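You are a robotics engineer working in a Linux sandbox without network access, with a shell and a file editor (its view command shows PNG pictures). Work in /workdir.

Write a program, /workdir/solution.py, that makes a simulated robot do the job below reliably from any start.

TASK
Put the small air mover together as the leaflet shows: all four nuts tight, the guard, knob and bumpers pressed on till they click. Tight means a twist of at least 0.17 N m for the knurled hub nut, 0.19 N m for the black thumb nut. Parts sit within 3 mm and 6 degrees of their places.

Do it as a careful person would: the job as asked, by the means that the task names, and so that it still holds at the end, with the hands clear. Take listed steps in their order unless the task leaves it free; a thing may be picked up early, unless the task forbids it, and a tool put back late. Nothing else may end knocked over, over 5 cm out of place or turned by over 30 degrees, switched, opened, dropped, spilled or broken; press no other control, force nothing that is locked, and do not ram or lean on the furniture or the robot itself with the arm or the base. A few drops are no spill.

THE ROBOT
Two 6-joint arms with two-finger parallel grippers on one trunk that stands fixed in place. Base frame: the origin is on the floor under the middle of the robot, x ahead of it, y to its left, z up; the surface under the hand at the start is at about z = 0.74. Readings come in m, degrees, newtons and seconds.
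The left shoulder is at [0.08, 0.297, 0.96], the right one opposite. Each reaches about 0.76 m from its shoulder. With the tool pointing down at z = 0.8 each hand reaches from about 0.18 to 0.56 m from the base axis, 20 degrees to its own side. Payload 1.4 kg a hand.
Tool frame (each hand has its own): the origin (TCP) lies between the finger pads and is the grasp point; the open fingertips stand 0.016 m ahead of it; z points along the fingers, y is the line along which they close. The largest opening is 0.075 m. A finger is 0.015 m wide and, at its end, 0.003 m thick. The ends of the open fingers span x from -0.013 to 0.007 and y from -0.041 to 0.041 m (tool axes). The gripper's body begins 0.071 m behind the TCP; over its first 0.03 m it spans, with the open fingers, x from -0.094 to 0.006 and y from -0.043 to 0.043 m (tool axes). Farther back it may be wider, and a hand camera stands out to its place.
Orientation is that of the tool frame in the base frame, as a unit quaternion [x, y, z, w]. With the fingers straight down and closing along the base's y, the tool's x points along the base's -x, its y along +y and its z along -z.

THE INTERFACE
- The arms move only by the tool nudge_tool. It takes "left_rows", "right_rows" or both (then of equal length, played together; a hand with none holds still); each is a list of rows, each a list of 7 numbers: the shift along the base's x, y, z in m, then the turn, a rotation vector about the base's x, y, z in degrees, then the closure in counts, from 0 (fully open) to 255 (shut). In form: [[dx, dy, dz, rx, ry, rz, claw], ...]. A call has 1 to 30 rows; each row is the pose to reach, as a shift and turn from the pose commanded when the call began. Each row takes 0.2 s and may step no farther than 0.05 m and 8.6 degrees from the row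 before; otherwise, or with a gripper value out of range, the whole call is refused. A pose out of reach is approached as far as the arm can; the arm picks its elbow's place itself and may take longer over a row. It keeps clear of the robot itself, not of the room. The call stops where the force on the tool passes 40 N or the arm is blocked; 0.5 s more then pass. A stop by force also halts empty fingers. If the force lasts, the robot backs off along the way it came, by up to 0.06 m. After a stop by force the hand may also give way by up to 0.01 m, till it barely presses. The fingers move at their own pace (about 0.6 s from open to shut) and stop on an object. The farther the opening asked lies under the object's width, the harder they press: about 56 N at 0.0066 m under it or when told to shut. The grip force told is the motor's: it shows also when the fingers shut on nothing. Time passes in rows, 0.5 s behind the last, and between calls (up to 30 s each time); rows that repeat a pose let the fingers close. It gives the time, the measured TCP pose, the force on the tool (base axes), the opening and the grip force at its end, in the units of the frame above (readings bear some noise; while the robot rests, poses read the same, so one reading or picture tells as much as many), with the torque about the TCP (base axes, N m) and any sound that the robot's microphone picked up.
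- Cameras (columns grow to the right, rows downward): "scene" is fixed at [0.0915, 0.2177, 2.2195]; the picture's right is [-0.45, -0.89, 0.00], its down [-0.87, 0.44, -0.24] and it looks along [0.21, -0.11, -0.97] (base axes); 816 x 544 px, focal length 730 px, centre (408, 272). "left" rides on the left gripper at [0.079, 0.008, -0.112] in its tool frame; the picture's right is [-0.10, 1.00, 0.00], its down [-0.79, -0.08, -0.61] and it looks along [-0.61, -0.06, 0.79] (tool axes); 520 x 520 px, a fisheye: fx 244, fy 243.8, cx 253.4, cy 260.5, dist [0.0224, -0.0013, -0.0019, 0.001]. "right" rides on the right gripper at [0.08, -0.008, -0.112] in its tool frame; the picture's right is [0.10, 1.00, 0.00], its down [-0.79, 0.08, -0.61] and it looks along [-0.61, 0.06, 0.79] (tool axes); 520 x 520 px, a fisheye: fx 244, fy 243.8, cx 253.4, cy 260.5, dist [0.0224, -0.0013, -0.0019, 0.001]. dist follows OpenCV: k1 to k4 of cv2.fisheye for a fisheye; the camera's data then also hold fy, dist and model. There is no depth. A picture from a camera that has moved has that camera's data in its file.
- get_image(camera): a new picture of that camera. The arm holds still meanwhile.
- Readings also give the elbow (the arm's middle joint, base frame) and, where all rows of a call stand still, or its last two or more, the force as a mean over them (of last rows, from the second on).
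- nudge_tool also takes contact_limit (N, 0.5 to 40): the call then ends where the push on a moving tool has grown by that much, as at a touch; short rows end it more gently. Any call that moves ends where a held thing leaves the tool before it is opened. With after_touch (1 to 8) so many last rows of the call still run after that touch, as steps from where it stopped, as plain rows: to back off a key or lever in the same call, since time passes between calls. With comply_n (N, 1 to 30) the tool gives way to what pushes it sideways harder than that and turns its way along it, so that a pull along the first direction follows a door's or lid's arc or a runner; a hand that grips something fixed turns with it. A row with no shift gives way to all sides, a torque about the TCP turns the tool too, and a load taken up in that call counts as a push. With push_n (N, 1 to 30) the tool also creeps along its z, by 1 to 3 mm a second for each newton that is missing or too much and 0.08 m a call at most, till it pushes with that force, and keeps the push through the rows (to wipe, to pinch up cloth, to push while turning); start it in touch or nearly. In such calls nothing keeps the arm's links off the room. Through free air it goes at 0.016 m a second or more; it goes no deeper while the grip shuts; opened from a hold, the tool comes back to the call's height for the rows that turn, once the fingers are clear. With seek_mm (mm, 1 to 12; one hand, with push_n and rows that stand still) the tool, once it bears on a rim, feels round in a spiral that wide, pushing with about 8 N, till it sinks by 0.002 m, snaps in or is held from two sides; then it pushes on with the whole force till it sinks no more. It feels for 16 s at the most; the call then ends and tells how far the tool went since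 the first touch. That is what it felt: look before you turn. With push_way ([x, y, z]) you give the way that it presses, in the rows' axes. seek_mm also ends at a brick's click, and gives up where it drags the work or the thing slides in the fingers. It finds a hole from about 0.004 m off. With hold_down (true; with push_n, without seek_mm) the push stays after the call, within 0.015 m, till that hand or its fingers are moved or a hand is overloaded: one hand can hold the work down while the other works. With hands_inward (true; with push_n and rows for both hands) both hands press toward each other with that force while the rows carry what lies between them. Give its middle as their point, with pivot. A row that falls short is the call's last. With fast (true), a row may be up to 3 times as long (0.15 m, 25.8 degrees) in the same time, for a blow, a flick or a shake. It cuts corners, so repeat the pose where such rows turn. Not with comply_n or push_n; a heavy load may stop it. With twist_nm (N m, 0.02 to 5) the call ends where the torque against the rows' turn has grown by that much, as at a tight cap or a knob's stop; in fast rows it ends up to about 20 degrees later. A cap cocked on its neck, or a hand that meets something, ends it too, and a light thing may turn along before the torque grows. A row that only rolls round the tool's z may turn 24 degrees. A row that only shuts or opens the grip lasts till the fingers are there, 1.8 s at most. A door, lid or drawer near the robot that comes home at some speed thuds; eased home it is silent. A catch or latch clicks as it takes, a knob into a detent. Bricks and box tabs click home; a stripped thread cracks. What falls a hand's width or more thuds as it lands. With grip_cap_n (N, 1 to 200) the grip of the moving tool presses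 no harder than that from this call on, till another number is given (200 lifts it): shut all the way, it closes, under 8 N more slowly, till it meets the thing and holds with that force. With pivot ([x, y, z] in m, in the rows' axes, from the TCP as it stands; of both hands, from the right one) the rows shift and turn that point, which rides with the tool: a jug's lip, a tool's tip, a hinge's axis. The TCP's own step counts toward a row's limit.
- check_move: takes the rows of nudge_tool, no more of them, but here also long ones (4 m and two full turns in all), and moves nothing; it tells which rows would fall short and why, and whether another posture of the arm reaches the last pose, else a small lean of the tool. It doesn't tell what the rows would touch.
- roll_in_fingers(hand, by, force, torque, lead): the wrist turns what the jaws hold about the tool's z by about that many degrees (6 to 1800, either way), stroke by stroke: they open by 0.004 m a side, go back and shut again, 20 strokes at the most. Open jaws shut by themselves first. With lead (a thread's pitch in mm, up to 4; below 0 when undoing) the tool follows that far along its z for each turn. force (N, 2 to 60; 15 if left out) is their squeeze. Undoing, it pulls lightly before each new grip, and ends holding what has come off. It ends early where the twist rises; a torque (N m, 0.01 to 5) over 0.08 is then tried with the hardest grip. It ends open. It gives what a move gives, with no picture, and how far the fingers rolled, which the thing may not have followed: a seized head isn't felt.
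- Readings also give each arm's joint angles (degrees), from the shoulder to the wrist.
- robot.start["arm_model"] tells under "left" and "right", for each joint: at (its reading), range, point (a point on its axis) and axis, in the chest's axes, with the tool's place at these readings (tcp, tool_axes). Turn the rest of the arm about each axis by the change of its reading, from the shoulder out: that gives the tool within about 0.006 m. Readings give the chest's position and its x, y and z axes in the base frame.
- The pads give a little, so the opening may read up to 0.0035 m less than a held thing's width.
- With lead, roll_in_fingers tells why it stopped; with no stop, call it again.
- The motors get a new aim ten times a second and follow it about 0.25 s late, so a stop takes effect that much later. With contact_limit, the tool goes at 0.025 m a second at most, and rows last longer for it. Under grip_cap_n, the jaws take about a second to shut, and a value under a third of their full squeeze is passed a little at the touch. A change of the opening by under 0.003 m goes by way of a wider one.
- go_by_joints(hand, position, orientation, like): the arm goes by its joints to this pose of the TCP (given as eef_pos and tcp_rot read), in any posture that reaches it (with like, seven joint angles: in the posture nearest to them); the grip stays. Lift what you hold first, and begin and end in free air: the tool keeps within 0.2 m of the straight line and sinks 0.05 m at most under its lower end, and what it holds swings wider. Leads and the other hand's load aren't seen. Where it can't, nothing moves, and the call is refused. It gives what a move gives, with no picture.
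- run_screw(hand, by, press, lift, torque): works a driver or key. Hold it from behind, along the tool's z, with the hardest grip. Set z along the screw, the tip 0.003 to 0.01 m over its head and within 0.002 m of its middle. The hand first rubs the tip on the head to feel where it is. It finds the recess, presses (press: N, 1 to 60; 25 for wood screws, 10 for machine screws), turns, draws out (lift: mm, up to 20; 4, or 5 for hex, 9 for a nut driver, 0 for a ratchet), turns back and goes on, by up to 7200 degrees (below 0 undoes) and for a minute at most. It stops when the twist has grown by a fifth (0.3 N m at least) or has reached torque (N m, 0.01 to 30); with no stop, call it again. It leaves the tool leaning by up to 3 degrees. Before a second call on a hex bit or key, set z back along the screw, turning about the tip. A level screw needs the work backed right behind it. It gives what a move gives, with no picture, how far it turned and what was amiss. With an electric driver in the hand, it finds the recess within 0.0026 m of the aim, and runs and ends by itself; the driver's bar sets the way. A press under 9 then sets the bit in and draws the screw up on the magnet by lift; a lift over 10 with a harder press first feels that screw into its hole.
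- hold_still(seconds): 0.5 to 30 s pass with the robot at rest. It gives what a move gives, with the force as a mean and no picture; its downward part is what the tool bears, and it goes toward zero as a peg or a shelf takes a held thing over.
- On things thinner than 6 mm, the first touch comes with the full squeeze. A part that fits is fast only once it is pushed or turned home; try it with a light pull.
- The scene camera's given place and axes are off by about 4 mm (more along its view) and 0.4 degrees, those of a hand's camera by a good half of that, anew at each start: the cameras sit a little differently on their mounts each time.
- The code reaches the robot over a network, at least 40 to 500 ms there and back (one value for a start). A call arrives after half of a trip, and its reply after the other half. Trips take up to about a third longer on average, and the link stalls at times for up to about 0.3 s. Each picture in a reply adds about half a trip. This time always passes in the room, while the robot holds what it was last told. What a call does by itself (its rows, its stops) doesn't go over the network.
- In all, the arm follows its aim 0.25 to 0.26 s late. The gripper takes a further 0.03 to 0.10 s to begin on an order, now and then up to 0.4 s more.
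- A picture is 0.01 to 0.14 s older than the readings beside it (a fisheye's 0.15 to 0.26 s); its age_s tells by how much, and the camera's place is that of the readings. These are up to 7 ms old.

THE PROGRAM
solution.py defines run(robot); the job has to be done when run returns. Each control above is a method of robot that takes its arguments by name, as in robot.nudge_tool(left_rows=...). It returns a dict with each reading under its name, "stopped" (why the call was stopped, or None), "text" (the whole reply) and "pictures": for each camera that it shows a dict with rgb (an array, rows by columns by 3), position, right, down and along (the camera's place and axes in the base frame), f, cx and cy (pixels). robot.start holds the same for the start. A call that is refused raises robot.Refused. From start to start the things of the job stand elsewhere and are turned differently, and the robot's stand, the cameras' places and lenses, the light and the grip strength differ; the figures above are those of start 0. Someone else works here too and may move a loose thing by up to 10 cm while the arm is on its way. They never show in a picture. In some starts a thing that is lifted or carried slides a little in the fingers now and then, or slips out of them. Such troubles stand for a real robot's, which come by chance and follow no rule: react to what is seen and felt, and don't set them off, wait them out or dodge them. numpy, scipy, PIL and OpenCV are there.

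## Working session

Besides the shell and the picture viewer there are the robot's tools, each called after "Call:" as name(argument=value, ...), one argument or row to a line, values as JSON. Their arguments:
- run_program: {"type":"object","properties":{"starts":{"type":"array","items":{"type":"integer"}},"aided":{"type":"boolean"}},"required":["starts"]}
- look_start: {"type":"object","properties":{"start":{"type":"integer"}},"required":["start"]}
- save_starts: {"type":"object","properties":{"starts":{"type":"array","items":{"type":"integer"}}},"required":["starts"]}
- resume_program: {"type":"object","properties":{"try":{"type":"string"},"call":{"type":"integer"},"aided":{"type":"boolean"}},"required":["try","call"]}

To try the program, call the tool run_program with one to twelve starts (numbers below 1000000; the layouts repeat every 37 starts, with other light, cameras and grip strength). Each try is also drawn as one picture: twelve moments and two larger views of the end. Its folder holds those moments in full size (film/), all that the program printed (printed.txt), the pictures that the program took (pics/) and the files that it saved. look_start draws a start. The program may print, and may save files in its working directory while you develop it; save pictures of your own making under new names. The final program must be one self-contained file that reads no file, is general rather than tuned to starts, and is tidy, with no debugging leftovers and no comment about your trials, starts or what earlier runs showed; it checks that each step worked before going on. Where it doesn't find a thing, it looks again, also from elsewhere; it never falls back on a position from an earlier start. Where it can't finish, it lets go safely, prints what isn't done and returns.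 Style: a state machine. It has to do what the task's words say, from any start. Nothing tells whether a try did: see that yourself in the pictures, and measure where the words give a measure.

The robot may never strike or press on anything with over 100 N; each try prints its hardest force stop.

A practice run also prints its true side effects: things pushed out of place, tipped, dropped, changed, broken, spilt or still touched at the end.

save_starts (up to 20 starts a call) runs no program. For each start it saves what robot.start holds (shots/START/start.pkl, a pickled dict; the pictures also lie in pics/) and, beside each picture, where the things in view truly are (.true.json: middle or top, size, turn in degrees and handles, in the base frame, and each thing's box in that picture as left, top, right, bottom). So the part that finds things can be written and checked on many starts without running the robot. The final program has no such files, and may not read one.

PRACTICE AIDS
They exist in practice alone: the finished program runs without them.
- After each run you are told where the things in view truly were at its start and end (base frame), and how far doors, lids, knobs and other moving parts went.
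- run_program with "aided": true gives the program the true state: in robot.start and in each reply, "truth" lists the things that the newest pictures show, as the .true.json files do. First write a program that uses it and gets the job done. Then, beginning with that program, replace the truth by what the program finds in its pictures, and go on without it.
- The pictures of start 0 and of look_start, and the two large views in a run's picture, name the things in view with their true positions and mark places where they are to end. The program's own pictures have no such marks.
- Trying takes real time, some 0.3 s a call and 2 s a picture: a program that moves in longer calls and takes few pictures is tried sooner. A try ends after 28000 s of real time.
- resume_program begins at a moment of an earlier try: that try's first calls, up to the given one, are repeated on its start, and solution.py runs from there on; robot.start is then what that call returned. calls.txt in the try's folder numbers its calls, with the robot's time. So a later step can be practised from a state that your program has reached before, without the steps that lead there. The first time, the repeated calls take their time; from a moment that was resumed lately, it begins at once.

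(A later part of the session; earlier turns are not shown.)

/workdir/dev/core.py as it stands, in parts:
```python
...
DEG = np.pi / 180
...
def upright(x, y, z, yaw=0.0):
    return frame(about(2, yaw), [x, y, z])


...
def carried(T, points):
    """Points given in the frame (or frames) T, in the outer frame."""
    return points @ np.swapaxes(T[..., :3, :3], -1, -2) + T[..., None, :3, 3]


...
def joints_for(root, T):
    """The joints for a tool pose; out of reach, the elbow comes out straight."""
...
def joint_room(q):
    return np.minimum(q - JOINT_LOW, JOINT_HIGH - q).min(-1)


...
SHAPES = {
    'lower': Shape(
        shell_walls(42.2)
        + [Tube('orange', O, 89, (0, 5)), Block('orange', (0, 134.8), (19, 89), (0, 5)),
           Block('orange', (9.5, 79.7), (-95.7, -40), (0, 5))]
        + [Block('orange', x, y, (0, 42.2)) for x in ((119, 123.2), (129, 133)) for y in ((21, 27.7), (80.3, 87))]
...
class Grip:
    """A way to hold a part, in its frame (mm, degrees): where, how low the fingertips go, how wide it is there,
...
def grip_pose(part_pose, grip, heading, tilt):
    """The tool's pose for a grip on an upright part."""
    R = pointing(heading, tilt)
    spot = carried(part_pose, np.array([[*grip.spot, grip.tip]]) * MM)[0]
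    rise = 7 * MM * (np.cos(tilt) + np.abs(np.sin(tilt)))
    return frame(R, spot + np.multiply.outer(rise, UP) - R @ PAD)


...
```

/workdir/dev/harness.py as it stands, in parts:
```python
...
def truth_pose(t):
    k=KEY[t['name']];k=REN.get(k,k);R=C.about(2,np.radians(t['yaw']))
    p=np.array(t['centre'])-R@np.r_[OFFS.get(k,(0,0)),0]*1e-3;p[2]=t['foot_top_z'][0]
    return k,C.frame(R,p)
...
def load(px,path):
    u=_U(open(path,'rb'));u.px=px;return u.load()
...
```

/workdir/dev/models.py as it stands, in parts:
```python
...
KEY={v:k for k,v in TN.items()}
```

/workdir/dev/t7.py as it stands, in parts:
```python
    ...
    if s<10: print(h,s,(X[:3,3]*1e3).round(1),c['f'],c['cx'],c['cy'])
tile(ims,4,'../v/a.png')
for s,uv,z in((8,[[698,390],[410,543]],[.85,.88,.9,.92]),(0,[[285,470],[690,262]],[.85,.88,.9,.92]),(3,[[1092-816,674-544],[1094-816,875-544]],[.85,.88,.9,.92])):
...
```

```bash
cd /workdir; cat src/f_hand.py dev/harness.py dev/exp.py solution.py
```

```text
# ---------------------------------------------------------------- gripping and setting in

@dataclass
class Grip:
    """A way to hold a part, in its frame (mm, degrees): where, how low the fingertips go, how wide it is there,
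    how much wider the jaws open, and the line they close along (None: any)."""
    spot: tuple
    tip: float
    width: float
    slack: float = 14
    across: float = None


GRIPS = {
    'mount': [Grip(O, 3, 20)], 'nut': [Grip(O, 3, 26)], 'hub nut': [Grip(O, 3, 24)], 'bumper': [Grip(O, 4, 20)],
    'knob': [Grip(O, 4, 28)], 'capacitor': [Grip(O, 23, 26)], 'motor': [Grip(O, 36, 7.5)],
    'impeller': [Grip(O, 7, 25.5)], 'guard': [Grip(O, 12, 24)], 'grille': [Grip(O, 56, 4.5, 16, 0)],
    'upper': [Grip(polar(52.4, a), 49.5, 5.3, 14, a) for a in range(0, 360, 10)],
}
# The turn after which a part fits its seat again; round parts are not listed.
PERIOD = {'motor': 120 * DEG, 'grille': 180 * DEG, 'upper': 360 * DEG}
PAD = np.array([0, 0, 9 * MM])
TILTS = np.array([0, 10, 20, 30, 38, 45, 52]) * DEG


def grip_pose(part_pose, grip, heading, tilt):
    """The tool's pose for a grip on an upright part."""
    R = pointing(heading, tilt)
    spot = carried(part_pose, np.array([[*grip.spot, grip.tip]]) * MM)[0]
    rise = 7 * MM * (np.cos(tilt) + np.abs(np.sin(tilt)))
    return frame(R, spot + np.multiply.outer(rise, UP) - R @ PAD)


@dataclass
class Plan:
    cost: float
    arm: Arm
    grip: Grip
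    tilt: float
    heading: float
    set_heading: float


def grip_costs(world, arm, part, part_pose, grip, headings, tilt, hover, ignore=()):
    """How awkward it is to have the hand at this grip, for each heading."""
    poses = grip_pose(part_pose, grip, headings, tilt)
    q = arm.joints(poses)
    room = np.minimum(joint_room(q), joint_room(arm.joints(shifted(poses, hover * UP))))
    cost = np.where(room > 0, (q[:, 5] / (110 * DEG)) ** 2 + 2 * np.exp(-room / (5 * DEG)), np.inf)
    usable = np.flatnonzero(room > 0)
    if len(usable):
        points = gripper_points((grip.width + grip.slack) * MM)
        own = part.shape.distance(carried(inverse(part_pose) @ poses[usable], points).reshape(-1, 3))
        gaps = np.minimum(world.clearance(poses[usable], points, (part, *ignore)),
                          own.reshape(len(usable), -1).min(1) + MM)
        cost[usable] += np.where(gaps > 1.5 * MM, 12 * np.exp(-gaps / (3 * MM)), np.inf)
    return cost


def plan_transfer(world, part, seat, hover, tilts=TILTS):
    """The easiest way for one hand to take the part from where it is to this seat, if there is any."""
    best = None
    for arm, tilt, grip in itertools.product(world.arms, tilts, GRIPS[part.kind]):
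        base = (tilt / (30 * DEG)) ** 2
        if best and base > best.cost:
            continue
        headings = np.arange(-180, 180, 10) * DEG
        if grip.across is not None:
            headings = yaw_of(part.pose) + (grip.across + np.array([90, -90])) * DEG
        take = grip_costs(world, arm, part, part.pose, grip, headings, tilt, 0.025)
        headings, take = headings[np.isfinite(take)], take[np.isfinite(take)]
        if not len(take):
            continue
        if part.kind in PERIOD:
            turns = yaw_of(seat) - yaw_of(part.pose) + np.arange(0, 6.28, PERIOD[part.kind])
            ends, source = np.add.outer(headings, turns).ravel(), np.repeat(np.arange(len(take)), len(turns))
        else:
            ends, source = np.arange(-180, 180, 10) * DEG, np.full(36, take.argmin())
        total = base + take[source] + grip_costs(world, arm, part, seat, grip, ends, tilt, hover)
        k = total.argmin()
        if np.isfinite(total[k]) and (best is None or total[k] < best.cost):
            best = Plan(total[k], arm, grip, tilt, headings[source[k]], ends[k])
    return best


def hold_spread(arm, grip, part, slide, tilt, tight):
    """The covariance of a held part, in the tool's frame: it is free along the pads, and tight across them."""
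    M = lever(part.local[:3, 3] - PAD)
    axis = part.local[:3, 2]
    P = spread([slide, tight, slide], [2 * tight, tilt, 2 * tight])
    if grip.across is None:
        P[3:, 3:] += np.outer(axis, axis) * (tilt * DEG) ** 2
    return M @ P @ M.T


def attach(world, arm, part, grip):
    """Notes that the shut jaws have centred and squared the part."""
    local = inverse(arm.pose) @ part.pose
    spot = np.array([[*grip.spot, grip.tip + 7]]) * MM
    before = carried(local, spot)[0]
    axis = local[:3, 2] * [1, 0, 1]
    R = turn(np.cross(local[:3, 2], axis / norm(axis))) @ local[:3, :3]
    if grip.across is not None:
        line = R @ [*polar(1, grip.across), 0]
        R = turn(np.cross(line, [0, np.sign(line[1]), 0])) @ R
    part.local = frame(R, before * [1, 0, 1] - R @ spot[0])
    world.belief.reset(part, arm, arm.pose @ part.local, hold_spread(arm, grip, part, 0.6, 1.0, 0.3))
    arm.held = part


def tool_for(arm, seat):
    """The tool's pose that puts the held part on this seat, turned as little as can be."""
    part = arm.held
    off = yaw_of(part.pose) - yaw_of(seat)
    if part.kind in PERIOD:
        off -= wrapped(off, PERIOD[part.kind])
    return seat @ upright(0, 0, 0, off) @ inverse(part.local)


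import sys,os,time,pickle,json,traceback
import numpy as np,cv2
import core as C
from models import KEY
np.set_printoptions(precision=2,suppress=True,linewidth=200)
OFFS={'lower':(23.3,-24.3),'upper':(22.2,-9.3),'motor':(0,10.3)}
REN={'cap':'capacitor','hubnut':'hub nut'}
def truth_pose(t):
    k=KEY[t['name']];k=REN.get(k,k);R=C.about(2,np.radians(t['yaw']))
    p=np.array(t['centre'])-R@np.r_[OFFS.get(k,(0,0)),0]*1e-3;p[2]=t['foot_top_z'][0]
    return k,C.frame(R,p)
class Proxy:
    def __init__(s,robot,n=0):
        s.robot=robot;s.start=robot.start;s.Refused=robot.Refused;s.n=n;s.log=[];s.truth=robot.start.get('truth');s.t0=time.time();s.last=robot.start
        s.f=open('log.pkl','wb');pickle.dump(dict(n=n,name='start',r=robot.start),s.f)
    def __getattr__(s,name):
        if name.startswith('__'): raise AttributeError(name)
        def f(**k):
            r=getattr(s.robot,name)(**k);s.n+=1
            pickle.dump(dict(n=s.n,name=name,args=k,r=r),s.f);s.f.flush()
            if r.get('truth'): s.truth=r['truth']
            if 'clock' in r and 'left_eef_pos' in r:
                s.last=r
                h=k.get('hand') or ('left' if 'left_rows' in k else 'right')
                rows=k.get(h+'_rows');o={a:(np.round(b,3).tolist() if isinstance(b,(list,float)) else b) for a,b in k.items() if not a.endswith('rows')}
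                d=f"{len(rows)}r {np.array(rows[-1][:3])*1e3} {np.linalg.norm(rows[-1][3:6]):.0f}d c{rows[-1][6]}" if rows else name
                extra=[l for l in r['text'].split('\n') if l and not l.startswith(('left','right','clock','chest','truth','{','[','  ')) and 'truth' not in l and 'stops so far' not in l]
                print(f"  #{s.n} t{r['clock']:.0f} {h[0]} {d} {o or ''} -> {np.array(r[h+'_eef_pos'])*1e3} F{np.array(r[h+'_wrist_force'])} Mz{r[h+'_wrist_torque'][2]} g{r[h+'_finger_gap']*1e3:.1f}/{r[h+'_grip_force']:.0f} {'STOP '+str(r['stopped']) if r['stopped'] else ''} {' | '.join(extra)[:400]}",flush=True)
            return r
        return f
def overlay(p,bodies,k=2):
    im=cv2.resize(np.clip(p.rgb,0,255).astype(np.uint8)[:,:,::-1],None,fx=k,fy=k,interpolation=cv2.INTER_CUBIC)
    for b in bodies:
        pts,px,nr,st=p.edges(b,bodies)
        if not len(pts): continue
        y,w=C.matched(*p.peaks(px,nr,st,3),np.zeros(len(px)),.8)
        for q,ww in zip(px,w): cv2.circle(im,tuple(np.round(((q+.5)*k-.5)*8).astype(int)),7,(0,255,0) if ww>.5 else (255,0,255),-1,cv2.LINE_AA,3)
    return im
def hook(px,overlays=True):
    os.makedirs('ov',exist_ok=True);look=C.World.look
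    def f(self,arm,*a,**k):
        p=look(self,arm,*a,**k)
        print(f"  #{px.n} look {arm.name[0]}",' '.join(f"{b.kind[:3]}{'*' if b is arm.held else ''}{b.match:.2f}/{b.shown}" for b in [arm.fingers]+self.things if b.shown>=6 and (b.match<.6 or b.kind in('lower','fingers') or b.parent is not None or C.norm(b.place-arm.pose[:3,3])<.1)),flush=True)
        if overlays: cv2.imwrite(f'ov/{px.n:03d}.jpg',overlay(p,[arm.fingers]+self.things))
        return p
    C.World.look=f
def seed(w,things,sd=2):
    for t in things:
        if t['name'] not in KEY: continue
        k,T=truth_pose(t)
        if any(b.kind==k and C.norm(b.place-T[:3,3])<.015 for b in w.things): continue
        if k=='grille': w.add('stand',C.shifted(T,[0,0,-.005]),C.flat(sd,2))
        w.add(k,T,C.flat(sd,2))
class _P(pickle.Pickler):
    def persistent_id(s,o):
        if isinstance(o,Proxy): return 'robot'
        if isinstance(o,C.Shape):
            for k,v in C.SHAPES.items():
                if v is o: return k
class _U(pickle.Unpickler):
    def persistent_load(s,i): return s.px if i=='robot' else C.SHAPES[i]
def snap(px,obj,label=''):
    os.makedirs('snap',exist_ok=True)
    with open(f'snap/{px.n:04d}.pkl','wb') as f: _P(f).dump(obj)
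    print(f'== snap {px.n} {label}',flush=True)
def load(px,path):
    u=_U(open(path,'rb'));u.px=px;return u.load()
def show_truth(px,kinds=None):
    th=[(t,*truth_pose(t)) for t in px.truth or [] if t['name'] in KEY]
    low=[T for t,k,T in th if k=='lower']
    if not low: return
    L=low[0];out=[f"lower {L[:3,3]*1e3} yaw {np.degrees(C.yaw_of(L)):.0f}"]
    for t,k,T in th:
        X=C.inverse(L)@T
        if k!='lower' and C.norm(X[:2,3])<.15 and (kinds is None or k in kinds): out.append(f"{k} {X[:3,3]*1e3} yaw{np.degrees(C.yaw_of(X)):.0f} tilt{t['tilt']}")
    print('  TRUTH',' ; '.join(out),flush=True)
def wrap(main,n=0,overlays=True):
    def run(robot):
        keep=sys.stdout;sys.stdout=open('out.txt','w');px=Proxy(robot,n);hook(px,overlays)
        try: main(px)
        except Exception: traceback.print_exc(file=sys.stdout)
        print(f'END calls {px.n} real {time.time()-px.t0:.0f} cpu {time.process_time():.0f}');sys.stdout.flush();sys.stdout=keep
        print(''.join(open('out.txt').readlines()[-3:])[-600:])
    return run
from harness import *
from core import *
def park(w,a):
    g=frame(pointing(a.side*25*DEG,10*DEG),[.27,.47*a.side,.96])
    if norm(a.pose[:3,3]-g[:3,3])>.03: w.travel(a,g)
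def begin(px):
    w=World(px);seed(w,px.start['truth'])
    for a in w.arms:
        p=Picture(px.start['pictures'][a.name]);a.fingers.shape=gripper_shape(a.gap);p.pose=a.camera.pose
        w.calibrate(a,p);w.look(a,p,Belief.WIDE);seed(w,px.start['truth'])
    for a in w.arms:
        for x,y,z,hd,t in((.36,.2,.93,-50,15),(.4,.25,.92,40,20)):
            w.travel(a,frame(pointing(hd*a.side*DEG,t*DEG),[x,y*a.side,z]));w.look(a,None,Belief.WIDE);seed(w,px.truth)
        park(w,a)
        print(a.name,np.degrees(a.errors[:9]),a.errors[9:12]*1e3)
    return w
def get(w,kind): return [b for b in w.things if b.kind==kind and b.parent is None][0]
def lower(w): return get(w,'lower')
def settle(a,goal,tol=.4*MM,n=3,z=False):
    for _ in range(n):
        e=difference(goal,a.pose)
        if not z: e[2]=0
        print('   off',e[:3]*1e3,np.degrees(e[3:]))
        if norm(e[:3])<tol and norm(e[3:])<.6*DEG: return
        a.play([nudged(a.aim,e)],1)
def pick(w,part,plan,squeeze=8):
    a=plan.arm;g=plan.grip
    park(w,w.arms[1-w.arms.index(a)])
    print('PICK',part.kind,a.name,'tilt',plan.tilt/DEG,'hd',plan.heading/DEG,plan.set_heading/DEG,'cost',round(plan.cost,2),g)
    rel=plan.heading-yaw_of(part.pose)
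    G=lambda:grip_pose(part.pose,g,plan.heading if g.across is None else yaw_of(part.pose)+rel,plan.tilt)
    a.open_to((g.width+g.slack)*MM);over=part.shape.high[2]-g.tip*MM
    w.travel(a,shifted(G(),(over+.02)*UP));w.look(a)
    a.move(shifted(G(),(over+.002)*UP),speed=.012);a.steer(G());print('   off',difference(G(),a.pose)[:3]*1e3)
    w.look(a)
    a.grip(max(0,g.width-squeeze)*MM);attach(w,a,part,g)
    print('   held',(part.local[:3,3])*1e3)
def hover(w,plan,seat,h,lift=.02):
    a=plan.arm;part=a.held
    goal=shifted(grip_pose(seat(),plan.grip,plan.set_heading,plan.tilt),(h+.02)*UP)
    a.shift(lift*UP,.01)
    w.travel(a,goal);w.belief.loosen(part,hold_spread(a,plan.grip,part,.5,1,.1));w.look(a)
    print('   held',part.local[:3,3]*1e3,'tilt',np.degrees(turn_of(part.pose[:3,:3]@about(2,-yaw_of(part.pose)))))
    a.move(shifted(tool_for(a,seat()),(h+.008)*UP),speed=.008)
    a.steer(shifted(tool_for(a,seat()),h*UP),rest=2);w.look(a);where(a,part,seat)
def down(a,seat,z,**k):
    d=shifted(tool_for(a,seat()),z*UP)[:3,3]-a.pose[:3,3]
    first=shifted(a.aim,[d[0],d[1],-.002])
    r=a.play([first]+a.paced([first,shifted(a.aim,d)],.006)[1:],1,**k);where(a,a.held,seat);return r
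def where(a,part,seat):
    d=difference(part.pose,seat());print('   part-seat',d[:3]*1e3,'tilt',np.degrees(part.pose[:2,2]))
def release(w,a,plan,seat,up=.04):
    part=a.held;L=lower(w)
    a.grip((plan.grip.width+plan.grip.slack*.7)*MM)
    P=part.pose;P=frame(about(2,yaw_of(P)),P[:3,3])
    w.belief.reset(part,L,P,spread([1,1,2],[1,1,2]));a.held=None
    w.belief.loosen(L,flat(1,.5))
    a.shift(up*UP,.012,rest=2);w.look(a);where(a,part,seat);show_truth(a.robot,[part.kind])
def seat_of(w,xy,z,yaw=0): return lambda:lower(w).pose@upright(xy[0]*MM,xy[1]*MM,z*MM,yaw*DEG)
def seek(a,n=8,mm=4,rows=2):
    return a.play([a.aim]*rows,push_n=n,seek_mm=mm,push_way=[0,0,-1])
def swung(pose,centre,ang,dz=0):
    T=frame(about(2,ang),centre+dz*UP)@frame(np.eye(3),-centre);return T@pose
def arc(a,pose,centre,a0,a1,dz0=0,dz1=0,step=8):
    n=int(np.ceil(abs(a1-a0)/DEG/step));f=np.arange(1,n+1)/n
    return [a.reading_for(swung(pose,centre,a0+(a1-a0)*k,dz0+(dz1-dz0)*k)) for k in f]
def get2(w,k): return [b for b in w.things if b.kind==k][0]
def press(a,seat,step=.003,most=32,n=12):
    for k in range(n):
        a.shift(-step*UP,.004,1);where(a,a.held,seat)
        if 'click' in a.reply['text'] or a.told('wrist_force')[2]>most: break
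import sys;sys.path.insert(0,'/workdir/dev')
from exp import *
def main(px):
    w,plan=load(px,'/workdir/runs/011_start1/snap/0211.pkl');a=plan.arm
    a.aim=a.read;a.shift(.04*UP,grip_cap_n=200);a.relax()
    w.belief.reset(get2(w,'hub nut'),lower(w),seat_of(w,O,72)(),flat(.5,1))
    w.belief.reset(get(w,'upper'),None,truth_pose(dict(name='upper fan shell',centre=[.544,.198,.771],yaw=-89,foot_top_z=[.74]))[1],flat(3,2))
    w.travel(a,frame(pointing(0,35*DEG),[.6,-.2,.86]));a.move(frame(pointing(0,35*DEG),[.68,-.19,.82]),speed=.015,rest=2);a.picture()
    a.move(frame(pointing(0,35*DEG),[.58,-.2,.88]))
    part=get(w,'knob');seat=seat_of(w,KNOB_SHAFT,33)
    plan=plan_transfer(w,part,seat(),.035);a=plan.arm
    pick(w,part,plan);hover(w,plan,seat,.015);down(a,seat,.004);press(a,seat);w.look(a);where(a,part,seat);release(w,a,plan,seat);snap(px,w,'knob')
    for kind,xy,z,h,lift in(('capacitor',SOCKET,14,.022,.02),('grille',SLOT,5,.041,.03),('upper',O,42,.022,.02)):
        part=get(w,kind);seat=seat_of(w,xy,z)
        plan=plan_transfer(w,part,seat(),h+.02);a=plan.arm
        pick(w,part,plan);hover(w,plan,seat,h,lift)
        down(a,seat,0);press(a,seat,most=8,n=3)
        w.look(a);where(a,part,seat)
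        release(w,a,plan,seat,.05);snap(px,w,kind)
run=wrap(main,211)
```

View /workdir/start0/pics/000_scene.png

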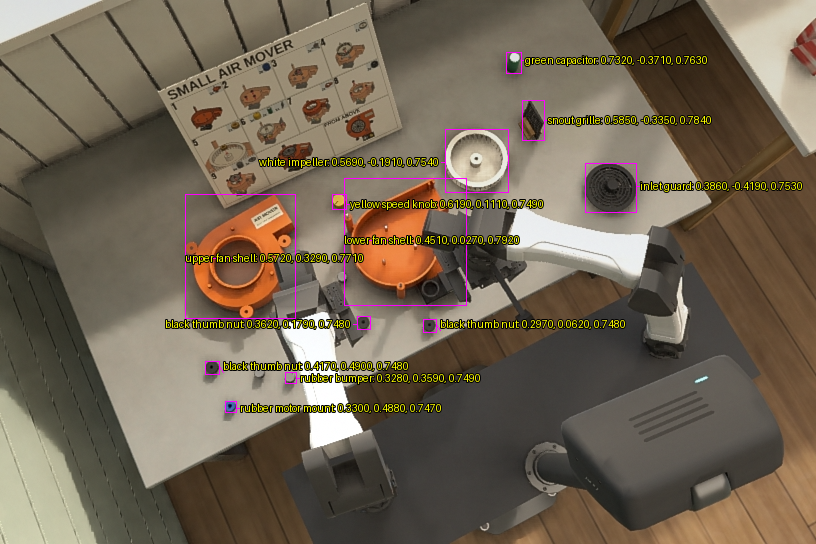

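```bash
cd /workdir; ls v | head -100; ls runs; ls runs/012_start1; cat dev/models.py | head -60; cat dev/ortho.py dev/sheet.py dev/t11.py; cat shots/1/pics/*left*.true.json | head -c 2500
```

```text
a.png
b.png
leaf.png
m0.png
m12.png
m16.png
m4.png
m8.png
002_start1
003_start0
004_start1
005_start1
005_start5
006_start38
007_start1
008_start1
009_start1
010_start1
011_start1
012_start1
calls.txt
film
film.png
log.pkl
out.txt
ov
pics
printed.txt
snap
solution.py
from vis import *
def pol(r,a): return r*np.cos(np.radians(a)),r*np.sin(np.radians(a))
GEO=dict(R=90,Ri=86.5,H=43,F=3,SX=135,SY=20,SYi=23.5,TY=90,TYi=86.5,ra0=122,ra1=125,rb0=131,rb1=134,rib=4,
 pinR=44,pinA=90,pinr=3,pinH=31,postR=100,pA0=-2,pA1=130,pA2=250,postr=8,postH=88,studr=3,studH=104,
 bx0=5,bx1=92,by0=-138,by1=-90,bH=12,kx0=50,kx1=90,ky0=-132,ky1=-92,kH=30,sx=68,sy=-112,sr=3,sH=42,cx=25,cy=-112,cr=17.5,cri=14,cH=30,px0=10,px1=75,
 UH=48,URo=55,URi=51,UT=62,earr=12.5,earb=4,earz0=45,earz1=48,pegR=73,gA0=70,gA1=186,gA2=315,pegr=3.5,pegH=57,lx0=66,lx1=128,ly0=44,ly1=70,
 iR=66,iRi=56,iH=28,iT=3,hubr=12,hubb=4.3,hubH=22,
 mr=24,mH=26,mS=63,msr=4,mer=9,meb=4,meH=3,mew=6,mcr=7.5,mcH=29,
 gR=55,gRi=46,gH=8,gT=3,gkr=11,gkH=27,gS=50,
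 )
def lower(g):
    globals().update(g)
    it=[tube('orange',0,0,R,0,H,Ri,(90,360+np.degrees(np.arcsin(SYi/R)))),tube('orange',0,0,R-1,0,F),
        box('orange',0,SX,SY+1,TY-1,0,F),box('orange',0,SX,TYi,TY,0,H),box('orange',np.sqrt(Ri**2-SYi**2),SX,SY,SYi,0,H),
        box('orange',px0,px1,by1-1,-40,0,F)]
    for x0,x1 in((ra0,ra1),(rb0,rb1)): it+=[box('orange',x0,x1,SYi-1,SYi+rib,0,H),box('orange',x0,x1,TYi-rib,TYi+1,0,H)]
    for a in(0,120,240): it+=[tube('orange',*pol(pinR,pinA+a),pinr,F,pinH-2),tube('steel',*pol(pinR,pinA+a),pinr,pinH-2,pinH)]
    for a in(pA0,pA1,pA2): it+=[tube('orange',*pol(postR,a),postr,0,postH),tube('steel',*pol(postR,a),studr,postH,studH)]
    it+=[box('black',bx0,bx1,by0,by1,0,bH),box('black',kx0,kx1,ky0,ky1,bH,kH),tube('black',sx,sy,sr,kH,sH-1),tube('steel',sx,sy,sr,sH-1,sH),tube('black',cx,cy,cr,bH,cH,cri)]
    return it
def upper(g):
    globals().update(g)
    it=[tube('orange',0,0,R,0,UH,Ri,(90,360+np.degrees(np.arcsin(SYi/R)))),tube('orange',0,0,R-1,UH-3,UH,URi+1),tube('orange',0,0,URo,UH-3,UT,URi),
        box('orange',55,SX,SY+1,TY-1,UH-3,UH),box('orange',0,56,60,TY-1,UH-3,UH),box('orange',0,SX,TYi,TY,0,UH),box('orange',np.sqrt(Ri**2-SYi**2),SX,SY,SYi,0,UH),
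        box('label',lx0,lx1,ly0,ly1,UH,UH+.2)]
    for a in(pA0,pA1,pA2): it+=[tube('orange',*pol(postR,a),earr,earz0,earz1,earb)]
    for a in(gA0,gA1,gA2): it+=[tube('orange',*pol(pegR,a),pegr,UH,pegH)]
    return it
def impeller(g):
    globals().update(g)
    return [tube('white',0,0,iR,0,iH,iRi),tube('white',0,0,iR-1,0,iT,hubb),tube('white',0,0,hubr,iT,hubH,hubb)]
def motor(g):
    globals().update(g)
    it=[tube('steel',0,0,mr,0,mH),tube('steel',0,0,mcr,mH,mcH),tube('steel',0,0,msr,mcH,mS)]
    for a in(0,120,240): it+=[tube('steel',*pol(pinR,90+a),mer,0,meH,meb),box('steel',20,pinR-meb-1,-mew,mew,0,meH,90+a)]
    return it
def guard(g):
    globals().update(g)
    return [tube('black',0,0,gR,gH-gT,gH),tube('black',0,0,gS,0,gH-gT),tube('black',0,0,gkr,gH,gkH)]
GEO.update(mo_r=10,mo_h=14,mo_b=4.5,nu_r=13,nu_h=15,nu_b=3,bu_r=10,bu_h=18,kn_r=14,kn_h=18,ca_r=13,ca_h=46,ca_t=10.5,hn_r=12,hn_h=14,hn_b=4,gr_w=29,gr_W=31.5,gr_t=2.5,gr_m=38,gr_H=83,st_w=22,st_t=7,st_T=13,st_H=25)
GEO.update(pegR=75,gA0=68,gA1=187,gA2=314,URo=56,URi=52,earr=13,bx0=3,bx1=94,kx0=50,kx1=93,ky0=-137,ky1=-94,by1=-94,sx=72,sy=-116,cx=25,cy=-116,px1=80,pA0=-2,postR=102,cr=18,cri=14)
def mount(g): globals().update(g);return [tube('blue',0,0,mo_r,0,mo_h,mo_b)]
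def nut(g): globals().update(g);return [tube('black',0,0,nu_r,0,nu_h,nu_b)]
def bumper(g): globals().update(g);return [tube('grey',0,0,bu_r,0,bu_h)]
def knob(g): globals().update(g);return [tube('yellow',0,0,kn_r,0,kn_h)]
def cap(g): globals().update(g);return [tube('green',0,0,ca_r,0,ca_h),tube('steel',0,0,ca_t,ca_h,ca_h+.1)]
def hubnut(g): globals().update(g);return [tube('brass',0,0,hn_r,0,hn_h,hn_b)]
def grille(g): globals().update(g);return [box('black',-gr_t,gr_t,-gr_w,gr_w,5,gr_H),box('black',-gr_t,gr_t,-gr_W,gr_W,5,gr_m),box('wood',-st_t,st_t,-st_w,st_w,0,st_H),box('wood',-st_T,st_T,-st_w,st_w,0,5)]
BUILD=dict(lower=lower,upper=upper,impeller=impeller,motor=motor,guard=guard,mount=mount,nut=nut,bumper=bumper,knob=knob,cap=cap,hubnut=hubnut,grille=grille)
OFFS={'lower':(22.5,-24),'upper':(22.5,-10),'motor':(0,11)}
def place(t,key):
    R=Rz(t['yaw']);o=np.r_[OFFS.get(key,(0,0)),0]*MM
    p=np.array(t['centre'])-R@o;p[2]=.74
    return T_of(R,p)
TN={'lower':'lower fan shell','upper':'upper fan shell','impeller':'white impeller','motor':'fan motor','guard':'inlet guard','mount':'rubber motor mount','nut':'black thumb nut','bumper':'rubber bumper','knob':'yellow speed knob','cap':'green capacitor','hubnut':'knurled hub nut','grille':'snout grille'}
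KEY={v:k for k,v in TN.items()}
import sys;sys.path.insert(0,'/workdir/dev')
from lib import *
def truth(s):
    th={}
    for c in ['scene','left','right']:
        for t in json.load(open(f'/workdir/shots/{s}/pics/000_{c}.true.json'))['things']:
            th[(t['name'],tuple(t['centre']))]=t
    return list(th.values())
def plane(c,T,o,ex,ey,xr,yr,k=4,grid=10):
    xs=np.arange(xr[0]*k,xr[1]*k)/k;ys=np.arange(yr[1]*k,yr[0]*k,-1)/k
    X,Y=np.meshgrid(xs,ys)
    P=np.array(o)+X[...,None]*np.array(ex)*1e-3+Y[...,None]*np.array(ey)*1e-3
    uv=proj(c,T,P).reshape(*X.shape,2).astype(np.float32)
    im=cv2.remap(np.ascontiguousarray(c['rgb'][:,:,::-1]),uv[...,0],uv[...,1],cv2.INTER_CUBIC)
    for x in range(int(np.ceil(xr[0]/grid))*grid,xr[1],grid):
        for y in range(int(np.ceil(yr[0]/grid))*grid,yr[1],grid):
            cv2.circle(im,(int((x-xr[0])*k),int((yr[1]-y)*k)),1,(255,255,0),-1)
        if x%(2*grid)==0: cv2.putText(im,str(x),(int((x-xr[0])*k)-8,12),0,.4,(255,255,0),1)
    for y in range(int(np.ceil(yr[0]/grid))*grid,yr[1],grid):
        if y%(2*grid)==0: cv2.putText(im,str(y),(2,int((yr[1]-y)*k)+4),0,.4,(255,255,0),1)
    return im
def tile(ims,cols,out):
    h=max(i.shape[0] for i in ims);w=max(i.shape[1] for i in ims)
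    M=np.zeros((h*((len(ims)+cols-1)//cols),w*cols,3),np.uint8)
    for k,i in enumerate(ims): M[k//cols*h:k//cols*h+i.shape[0],k%cols*w:k%cols*w+i.shape[1]]=i
    cv2.imwrite(out,M)
def side(s,name,xr,yr,k):
    c=loadpic(f'/workdir/shots/{s}/pics/000_scene.png');T=camT(c)
    t=[t for t in truth(s) if name in t['name']][0];o=np.array(t['centre']);o[2]=.74
    d=o-T[:3,3];d[2]=0;d/=np.linalg.norm(d)
    return plane(c,T,o,[d[1],-d[0],0],[0,0,1],xr,yr,k)
if __name__=='__main__':
    tile([side(s,'lower',(-135,135),(-45,125),3) for s in(9,2,16,19)],2,'v/a.png')
    tile([side(s,n,(-55,55),(-20,95),3.6) for s in(9,2,19) for n in('fan motor','grille','guard','impeller')],4,'v/b.png')
import sys,cv2,numpy as np,glob
# sheet.py out cols scale crop(x0,y0,x1,y1|-) files...
out,cols,sc,crop=sys.argv[1],int(sys.argv[2]),float(sys.argv[3]),sys.argv[4]
ims=[]
for f in sys.argv[5:]:
    im=cv2.imread(f)
    if crop!='-':
        x0,y0,x1,y1=map(int,crop.split(','));im=im[y0:y1,x0:x1]
    im=cv2.resize(im,None,fx=sc,fy=sc,interpolation=cv2.INTER_CUBIC if sc>1 else cv2.INTER_AREA)
    cv2.putText(im,f.split('/')[-1][:-4],(3,14),0,.5,(0,255,255),1);ims.append(im)
h=max(i.shape[0] for i in ims);w=max(i.shape[1] for i in ims)
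M=np.zeros((h*((len(ims)+cols-1)//cols),w*cols,3),np.uint8)
for k,i in enumerate(ims): M[k//cols*h:k//cols*h+i.shape[0],k%cols*w:k%cols*w+i.shape[1]]=i
cv2.imwrite(out,M)
from exp import *
def readlog(p):
    f=open(p,'rb');L=[]
    while True:
        try: L.append(pickle.load(f))
        except EOFError: return L
if __name__=='__main__':
  L=readlog(sys.argv[1])
  def P(r,h): return frame(Rotation.from_quat(r[h+'_tcp_rot']).as_matrix(),r[h+'_eef_pos'])
  for h,s in(('right',-1),('left',1)):
    root=np.array([.06,.3*s,.96]);aim=P(L[0]['r'],h);q0=joints_for(root,aim);ok=True
    for i,e in enumerate(L[1:],1):
        rows=e['args'].get(h+'_rows')
        if not rows: continue
        if 'push_n' in e['args']: break
        c0=joints_for(root,aim)
        aim=nudged(aim,np.array(rows[-1][:6])*np.repeat([1,DEG],3));R=P(e['r'],h)
        if i+1<len(L) and L[i+1]['name']=='get_image': R2=Picture(L[i+1]['r']['pictures'][h]).told@inverse(inverse(P(L[0]['r'],h))@Picture(L[0]['r']['pictures'][h]).told)
        else: R2=R
        c=joints_for(root,aim);q=joints_for(root,R)
        print(e['n'],h[0],'dcmd',(c-c0)/DEG,'dq',(q-q0)/DEG,'lag',(c-q)/DEG,'late',(R2-R)[:3,3]*1e3);q0=q
{"time_s": 0.0, "things": [{"name": "lower fan shell", "centre": [0.385, -0.078, 0.792], "size": [0.225, 0.228, 0.104], "yaw": -89.0, "tilt": 0, "foot_top_z": [0.74, 0.844], "box": [72, 141, 207, 276]}, {"name": "rubber motor mount", "centre": [0.308, 0.101, 0.747], "size": [0.02, 0.02, 0.014], "yaw": -76.0, "tilt": 0, "foot_top_z": [0.74, 0.754], "box": [221, 145, 236, 160]}, {"name": "rubber motor mount", "centre": [0.271, 0.29, 0.747], "size": [0.02, 0.02, 0.014], "yaw": -141.0, "tilt": 0, "foot_top_z": [0.74, 0.754], "box": [345, 113, 364, 130]}, {"name": "rubber motor mount", "centre": [0.353, 0.097,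 0.747], "size": [0.02, 0.02, 0.014], "yaw": -170.0, "tilt": 0, "foot_top_z": [0.74, 0.754], "box": [224, 173, 238, 188]}, {"name": "fan motor", "centre": [0.307, -0.321, 0.771], "size": [0.093, 0.083, 0.063], "yaw": -140.0, "tilt": 0, "foot_top_z": [0.74, 0.803], "box": [22, 166, 63, 216]}, {"name": "white impeller", "centre": [0.521, -0.322, 0.754], "size": [0.132, 0.132, 0.028], "yaw": -103.0, "tilt": 0, "foot_top_z": [0.74, 0.768], "box": [57, 249, 106, 297]}, {"name": "green capacitor", "centre": [0.352, -0.43, 0.763], "size": [0.026, 0.026, 0.046], "yaw": 79.0, "tilt": 0, "foot_top_z": [0.74, 0.786], "box": [11, 218, 29, 239]}, {"name": "snout grille", "centre": [0.535, -0.435, 0.784], "size": [0.005, 0.063, 0.078], "yaw": -90.0, "tilt": 0, "foot_top_z": [0.745, 0.823], "box": [38, 269, 67, 307]}, {"name": "upper fan shell", "centre": [0.476, 0.237, 0.771], "size": [0.225, 0.2, 0.062], "yaw": -90.0, "tilt": 0, "foot_top_z": [0.74, 0.802], "box": [258, 191, 381, 292]}, {"name": "knurled hub nut", "centre": [0.403, -0.288, 0.747], "size": [0.024, 0.024, 0.014], "yaw": -176.0, "tilt": 0, "foot_top_z": [0.74, 0.754], "box": [62, 227, 73, 239]}, {"name": "inlet guard", "centre": [0.392, -0.547, 0.753], "size": [0.11, 0.11, 0.027], "yaw": -70.0, "tilt": 0, "foot_top_z": [0.74, 0.767], "box": [-3, 224, 26, 259]}, {"name": "yellow speed knob", "centre": [0.541, 0.059, 0.749], "size": [0.028, 0.028, 0.018], "yaw": -60.0, "tilt": 0, "foot_top_z": [0.74, 0.758], "box": [221, 260, 234, 276]}, {"name": "black thumb nut", "centre": [0.3, 0.181, 0.748], "size": [0.026, 0.026, 0.015], "yaw": -179.0, "tilt": 0, "foot_top_z": [0.74, 0.755], "box": [273, 133, 291, 152]}, {"name": "black thumb nut", "centre": [0.593, 0.074, 0.748], "size": [0.026, 0.026, 0.015], "yaw": 66.0, "tilt": 0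, "foot_top_z": [0.74, 0.755], "box": [233, 279, 246, 291]}, {"name": "black thumb nut"
```

View /workdir/v/leaf.png

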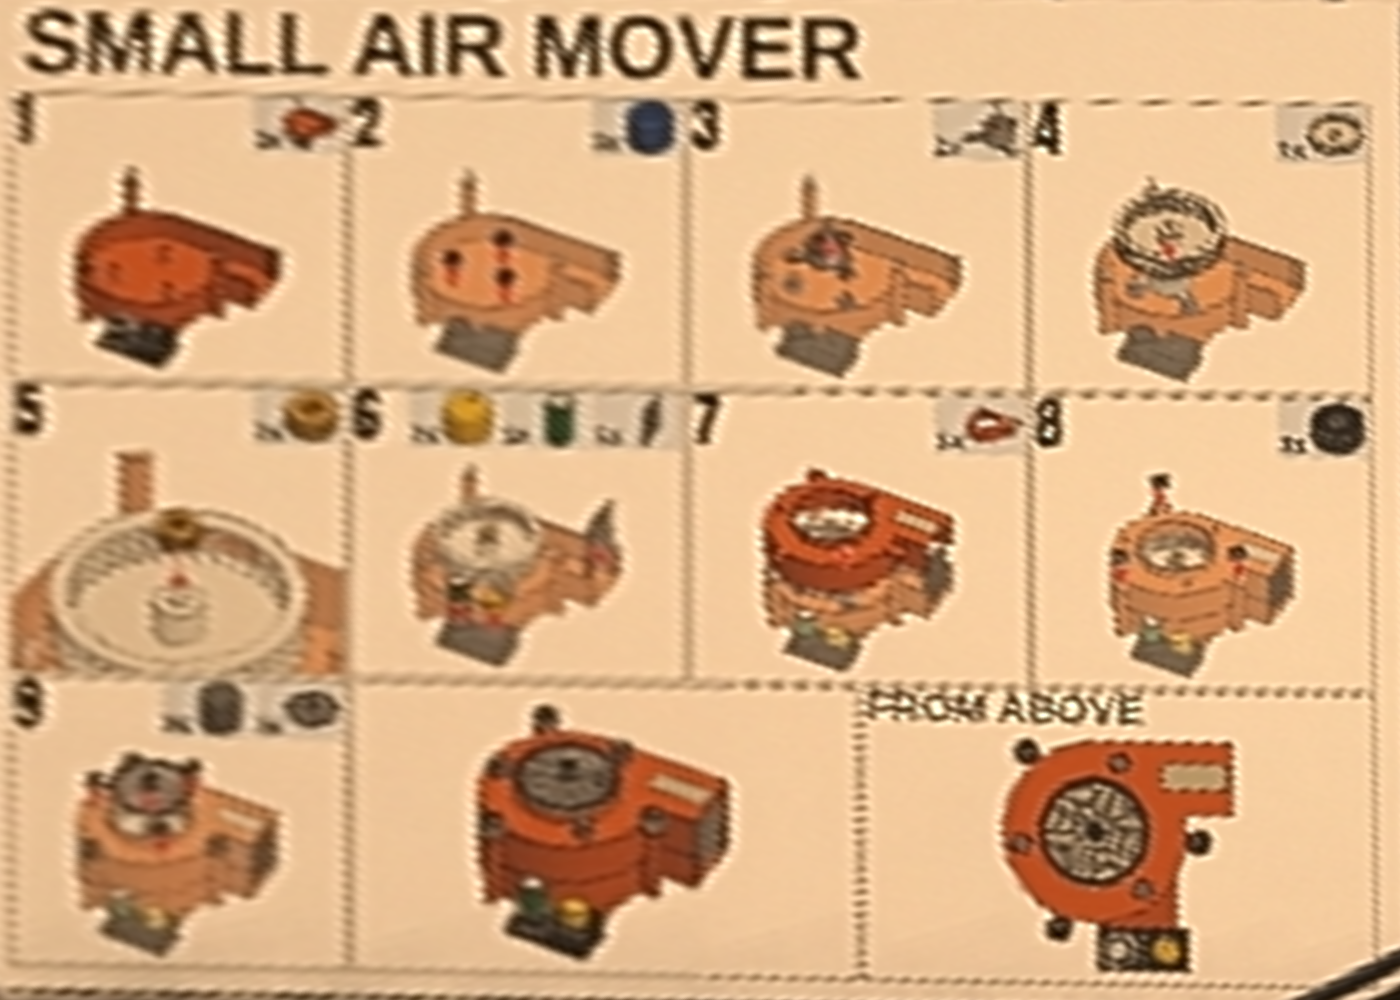

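```bash
cd /workdir; sed -n '/snap 280/,$p' runs/012_start1/out.txt | cut -c1-260; cat runs/012_start1/printed.txt | tail -30 | cut -c1-600; ls runs/012_start1/pics | head -50
```

```text
== snap 280 grille
  #281 t538 r 13r [-196.86 -299.07   95.15] 25d c202.0  -> [ 270.9 -479.2  961.5] F[ 3.  -1.8  1.5] Mz-0.05 g16.1/0  stops so far: 1, the hardest at 40 N
PICK upper left tilt 20.0 hd -18.883727009874605 -19.160749144863964 cost 8.67 Grip(spot=(np.float64(-49.2398933291816), np.float64(17.92185551026505)), tip=49.5, width=5.3, slack=14, across=160)
  #282 t541 l 13r [ 295.28 -188.69 -121.35] 46d c189.0  -> [565.3 271.3 836.8] F[-6.7  0.   0.6] Mz0.06 g19.5/0  stops so far: 1, the hardest at 40 N
  #283 look l fin0.84/38 low0.80/67
  #284 t543 l 3r [  2.51   0.95 -17.53] 0d c189.0  -> [567.9 272.3 820.8] F[-1.1 -0.4  2.8] Mz0.05 g19.5/0  stops so far: 1, the hardest at 40 N
  #285 t544 l 5r [ -0.07  -1.03 -16.39] 0d c189.0  -> [569.  272.4 805.2] F[-1.2 -0.9  2.4] Mz0.03 g19.5/0  stops so far: 1, the hardest at 40 N
   off [-1.09 -1.22 -0.69]
  #286 look l fin0.83/37 low0.80/30 upp0.80/462
  #287 t546 l 1r [0. 0. 0.] 0d c255.0  -> [568.9 271.2 804.3] F[ 6.  -1.1  6. ] Mz0.04 g4.8/56  stops so far: 1, the hardest at 40 N
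   held [ 21.62 -52.4   63.64]
  #288 t547 l 4r [ 0.  0. 20.] 0d c255.0  -> [568.2 271.6 815.3] F[ 0.3 -1.  -5.3] Mz0.02 g4.6/55  stops so far: 1, the hardest at 40 N
  #289 t551 l 14r [-141.2  -264.59   67.97] 3d c255.0  -> [423.3   9.7 893. ] F[0.1 0.7 5.3] Mz-0.13 g4.9/56  stops so far: 1, the hardest at 40 N
  #290 look l fin0.84/37 low0.68/207 imp0.51/60 cap0.00/11 gri0.83/11 upp*0.36/481 kno0.47/29
   held [ 23.68 -56.39  58.72] tilt [-1.45  5.7  -0.07]
  #291 t554 l 4r [  0.54  -2.38 -15.45] 5d c255.0  -> [426.3   4.3 877.3] F[-1.1  0.3  1. ] Mz0.05 g5.2/56  stops so far: 1, the hardest at 40 N
  #292 t555 l 5r [ 0.46  0.36 -9.15] 0d c255.0  -> [425.9   5.7 866.1] F[-0.9  0.   0. ] Mz0.11 g4.6/56  stops so far: 1, the hardest at 40 N
  #293 look l fin0.83/36 low0.51/147 imp0.50/66 cap0.86/42 upp*0.22/469 hub0.47/29 kno0.75/23
   part-seat [-3.24  0.01 20.64] tilt [1.28 0.26]
  #294 t558 l 6r [  2.12  -0.2  -20.23] 0d c255.0  -> [426.9   7.  856.4] F[-3.4  1.2 21.1] Mz0.21 g4.6/56  stops so far: 1, the hardest at 40 N
   part-seat [-1.25  1.75 10.16] tilt [0.97 0.04]
  #295 t559 l 3r [ 0.  0. -3.] 0d c255.0  -> [426.6   7.  855.6] F[-6.4  2.1 24.7] Mz0.22 g4.6/56  stops so far: 1, the hardest at 40 N
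   part-seat [-1.4   1.84  9.27] tilt [ 0.84 -0.05]
  #296 look l fin0.83/36 low0.51/159 imp0.51/69 cap0.82/39 upp*0.37/436 hub0.49/36 kno0.78/21
   part-seat [-1.17  1.39 12.13] tilt [ 0.35 -0.38]
  #297 t562 l 1r [0. 0. 0.] 0d c204.0  -> [428.4   6.4 851.9] F[-2.5 -2.6 18. ] Mz0.1 g14.8/0  stops so far: 1, the hardest at 40 N
  #298 t564 l 8r [ 0.  0. 50.] 0d c204.0  -> [432.1   4.2 888.8] F[-0.3  0.5 -3.4] Mz-0.01 g14.6/0  stops so far: 1, the hardest at 40 N
  #299 look l fin0.85/38 low0.49/136 imp0.49/80 cap0.82/40 upp0.79/499 hub0.47/47 kno0.76/24
   part-seat [3.39 2.51 8.98] tilt [-2.92 -1.74]
  TRUTH lower [408.89 -54.28 740.  ] yaw -89 ; upper [ 0.4   2.01 38.  ] yaw-0 tilt4
== snap 299 upper
END calls 299 real 271 cpu 22
  TRUTH lower [408.89 -54.28 740.  ] yaw -89 ; upper [ 0.4   2.01 38.  ] yaw-0 tilt4
== snap 299 upper
END calls 299 real 271 cpu 22

251_right.json
251_right.png
256_right.json
256_right.png
260_left.json
260_left.png
264_left.json
264_left.png
268_left.json
268_left.png
271_left.json
271_left.png
283_left.json
283_left.png
286_left.json
286_left.png
289_right.json
289_right.png
292_right.json
292_right.png
296_right.json
296_right.png
299_right.json
299_right.png
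303_right.json
303_right.png
306_right.json
306_right.png
308_right.json
308_right.png
311_right.json
311_right.png
315_right.json
315_right.png
319_right.json
319_right.png
322_right.json
322_right.png
325_right.json
325_right.png
328_left.json
328_left.png
331_left.json
331_left.png
336_left.json
336_left.png
339_left.json
339_left.png
342_left.json
342_left.png
```

```bash
cd /workdir/dev; cat > maps.py <<'E'
from harness import *
from core import *
import json
def truth(s):
    th={}
    for c in ['scene','left','right']:
        for t in json.load(open(f'/workdir/shots/{s}/pics/000_{c}.true.json'))['things']:
            if t['name'] in KEY: th[(t['name'],tuple(t['centre']))]=t
    return [truth_pose(t) for t in th.values()]
COL={'lower':(0,100,255),'upper':(0,170,255),'mount':(255,80,0),'nut':(0,0,0),'bumper':(130,130,130),'knob':(0,220,220),'capacitor':(0,160,0),'hub nut':(0,130,170),'motor':(160,100,160),'impeller':(255,255,255),'guard':(40,40,40),'grille':(0,0,160),'stand':(0,90,160)}
def draw(things,label='',k=300):
    im=np.full((int(.68*k),int(1.3*k),3),200,np.uint8)
    px=lambda p:(int((.65-p[1])*k),int((.86-p[0])*k))
    for sd in(1,-1):
        for r in(.48,.565,.645): cv2.circle(im,px((.06,.3*sd)),int(r*k),(170,170,170),1,cv2.LINE_AA)
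    for kind,T in things:
        for p in carried(T,SHAPES[kind].points): im[np.clip(px(p)[1],0,im.shape[0]-1),np.clip(px(p)[0],0,im.shape[1]-1)]=COL[kind]
        if SHAPES[kind].radius<.03: cv2.circle(im,px(T[:3,3]),4,COL[kind],-1)
        if kind=='grille': cv2.line(im,px((T[0,3]-.325,.65)),px((T[0,3]-.325,-.65)),(0,0,0),1)
    cv2.putText(im,label,(3,14),0,.5,(0,0,0),1);im[-1]=im[:,-1]=0
    return im
def tile(ims,cols,out):
    h=max(i.shape[0] for i in ims);w=max(i.shape[1] for i in ims)
    M=np.zeros((h*((len(ims)+cols-1)//cols),w*cols,3),np.uint8)
    for k,i in enumerate(ims): M[k//cols*h:k//cols*h+i.shape[0],k%cols*w:k%cols*w+i.shape[1]]=i
    cv2.imwrite(out,M)
if __name__=='__main__':
    tile([draw(truth(s),f'{s} n={len(truth(s))}') for s in range(20)],4,'../v/a.png')
    root=np.array([.06,.3,.96]);H=np.arange(-180,180,2)*DEG
    for z in(.082,.097):
      print('z',z)
      for d in(.3,.4,.44,.47,.5,.53,.56,.59,.62,.65):
        row=[]
        for t in(0,10,20,30,38,45,52):
            P=grip_pose(upright(.06+d,.3,.74+z),Grip(O,0,26),H,t*DEG);ok=joint_room(joints_for(root,P))>3*DEG
            row.append(f"{t}:{2*ok.sum():3d}{'' if ok[90] or not ok.any() else '!'}")
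        print(d,*row)
E
python maps.py
```

```text
z 0.082
0.3 0:238 10:226 20:214 30:198 38:186 45:174 52:124!
0.4 0:234 10:226 20:214 30:202 38:194 45:186 52:174
0.44 0:234 10:226 20:214 30:206 38:194 45:186 52:178
0.47 0:196! 10:226 20:214 30:206 38:194 45:186 52:178
0.5 0: 76! 10:226 20:198 30:186 38:178 45:174 52:170
0.53 0:  0 10:  0 20:126 30:150 38:154 45:154 52:154
0.56 0:  0 10:  0 20:  0 30:110 38:126 45:134 52:138
0.59 0:  0 10:  0 20:  0 30: 54 38: 98 45:114 52:122
0.62 0:  0 10:  0 20:  0 30:  0 38: 58 45: 90 52:106
0.65 0:  0 10:  0 20:  0 30:  0 38:  0 45: 50 52: 78
z 0.097
0.3 0:238 10:226 20:214 30:198 38:186 45:174 52:136!
0.4 0:234 10:226 20:214 30:202 38:194 45:186 52:174
0.44 0:234 10:226 20:214 30:206 38:194 45:186 52:178
0.47 0:168! 10:226 20:214 30:198 38:190 45:182 52:174
0.5 0: 64! 10:226 20:190 30:178 38:174 45:170 52:166
0.53 0:  0 10:  0 20:114 30:146 38:150 45:154 52:154
0.56 0:  0 10:  0 20:  0 30:106 38:126 45:134 52:138
0.59 0:  0 10:  0 20:  0 30: 42 38: 94 45:110 52:122
0.62 0:  0 10:  0 20:  0 30:  0 38: 50 45: 86 52:102
0.65 0:  0 10:  0 20:  0 30:  0 38:  0 45: 46 52: 78
```

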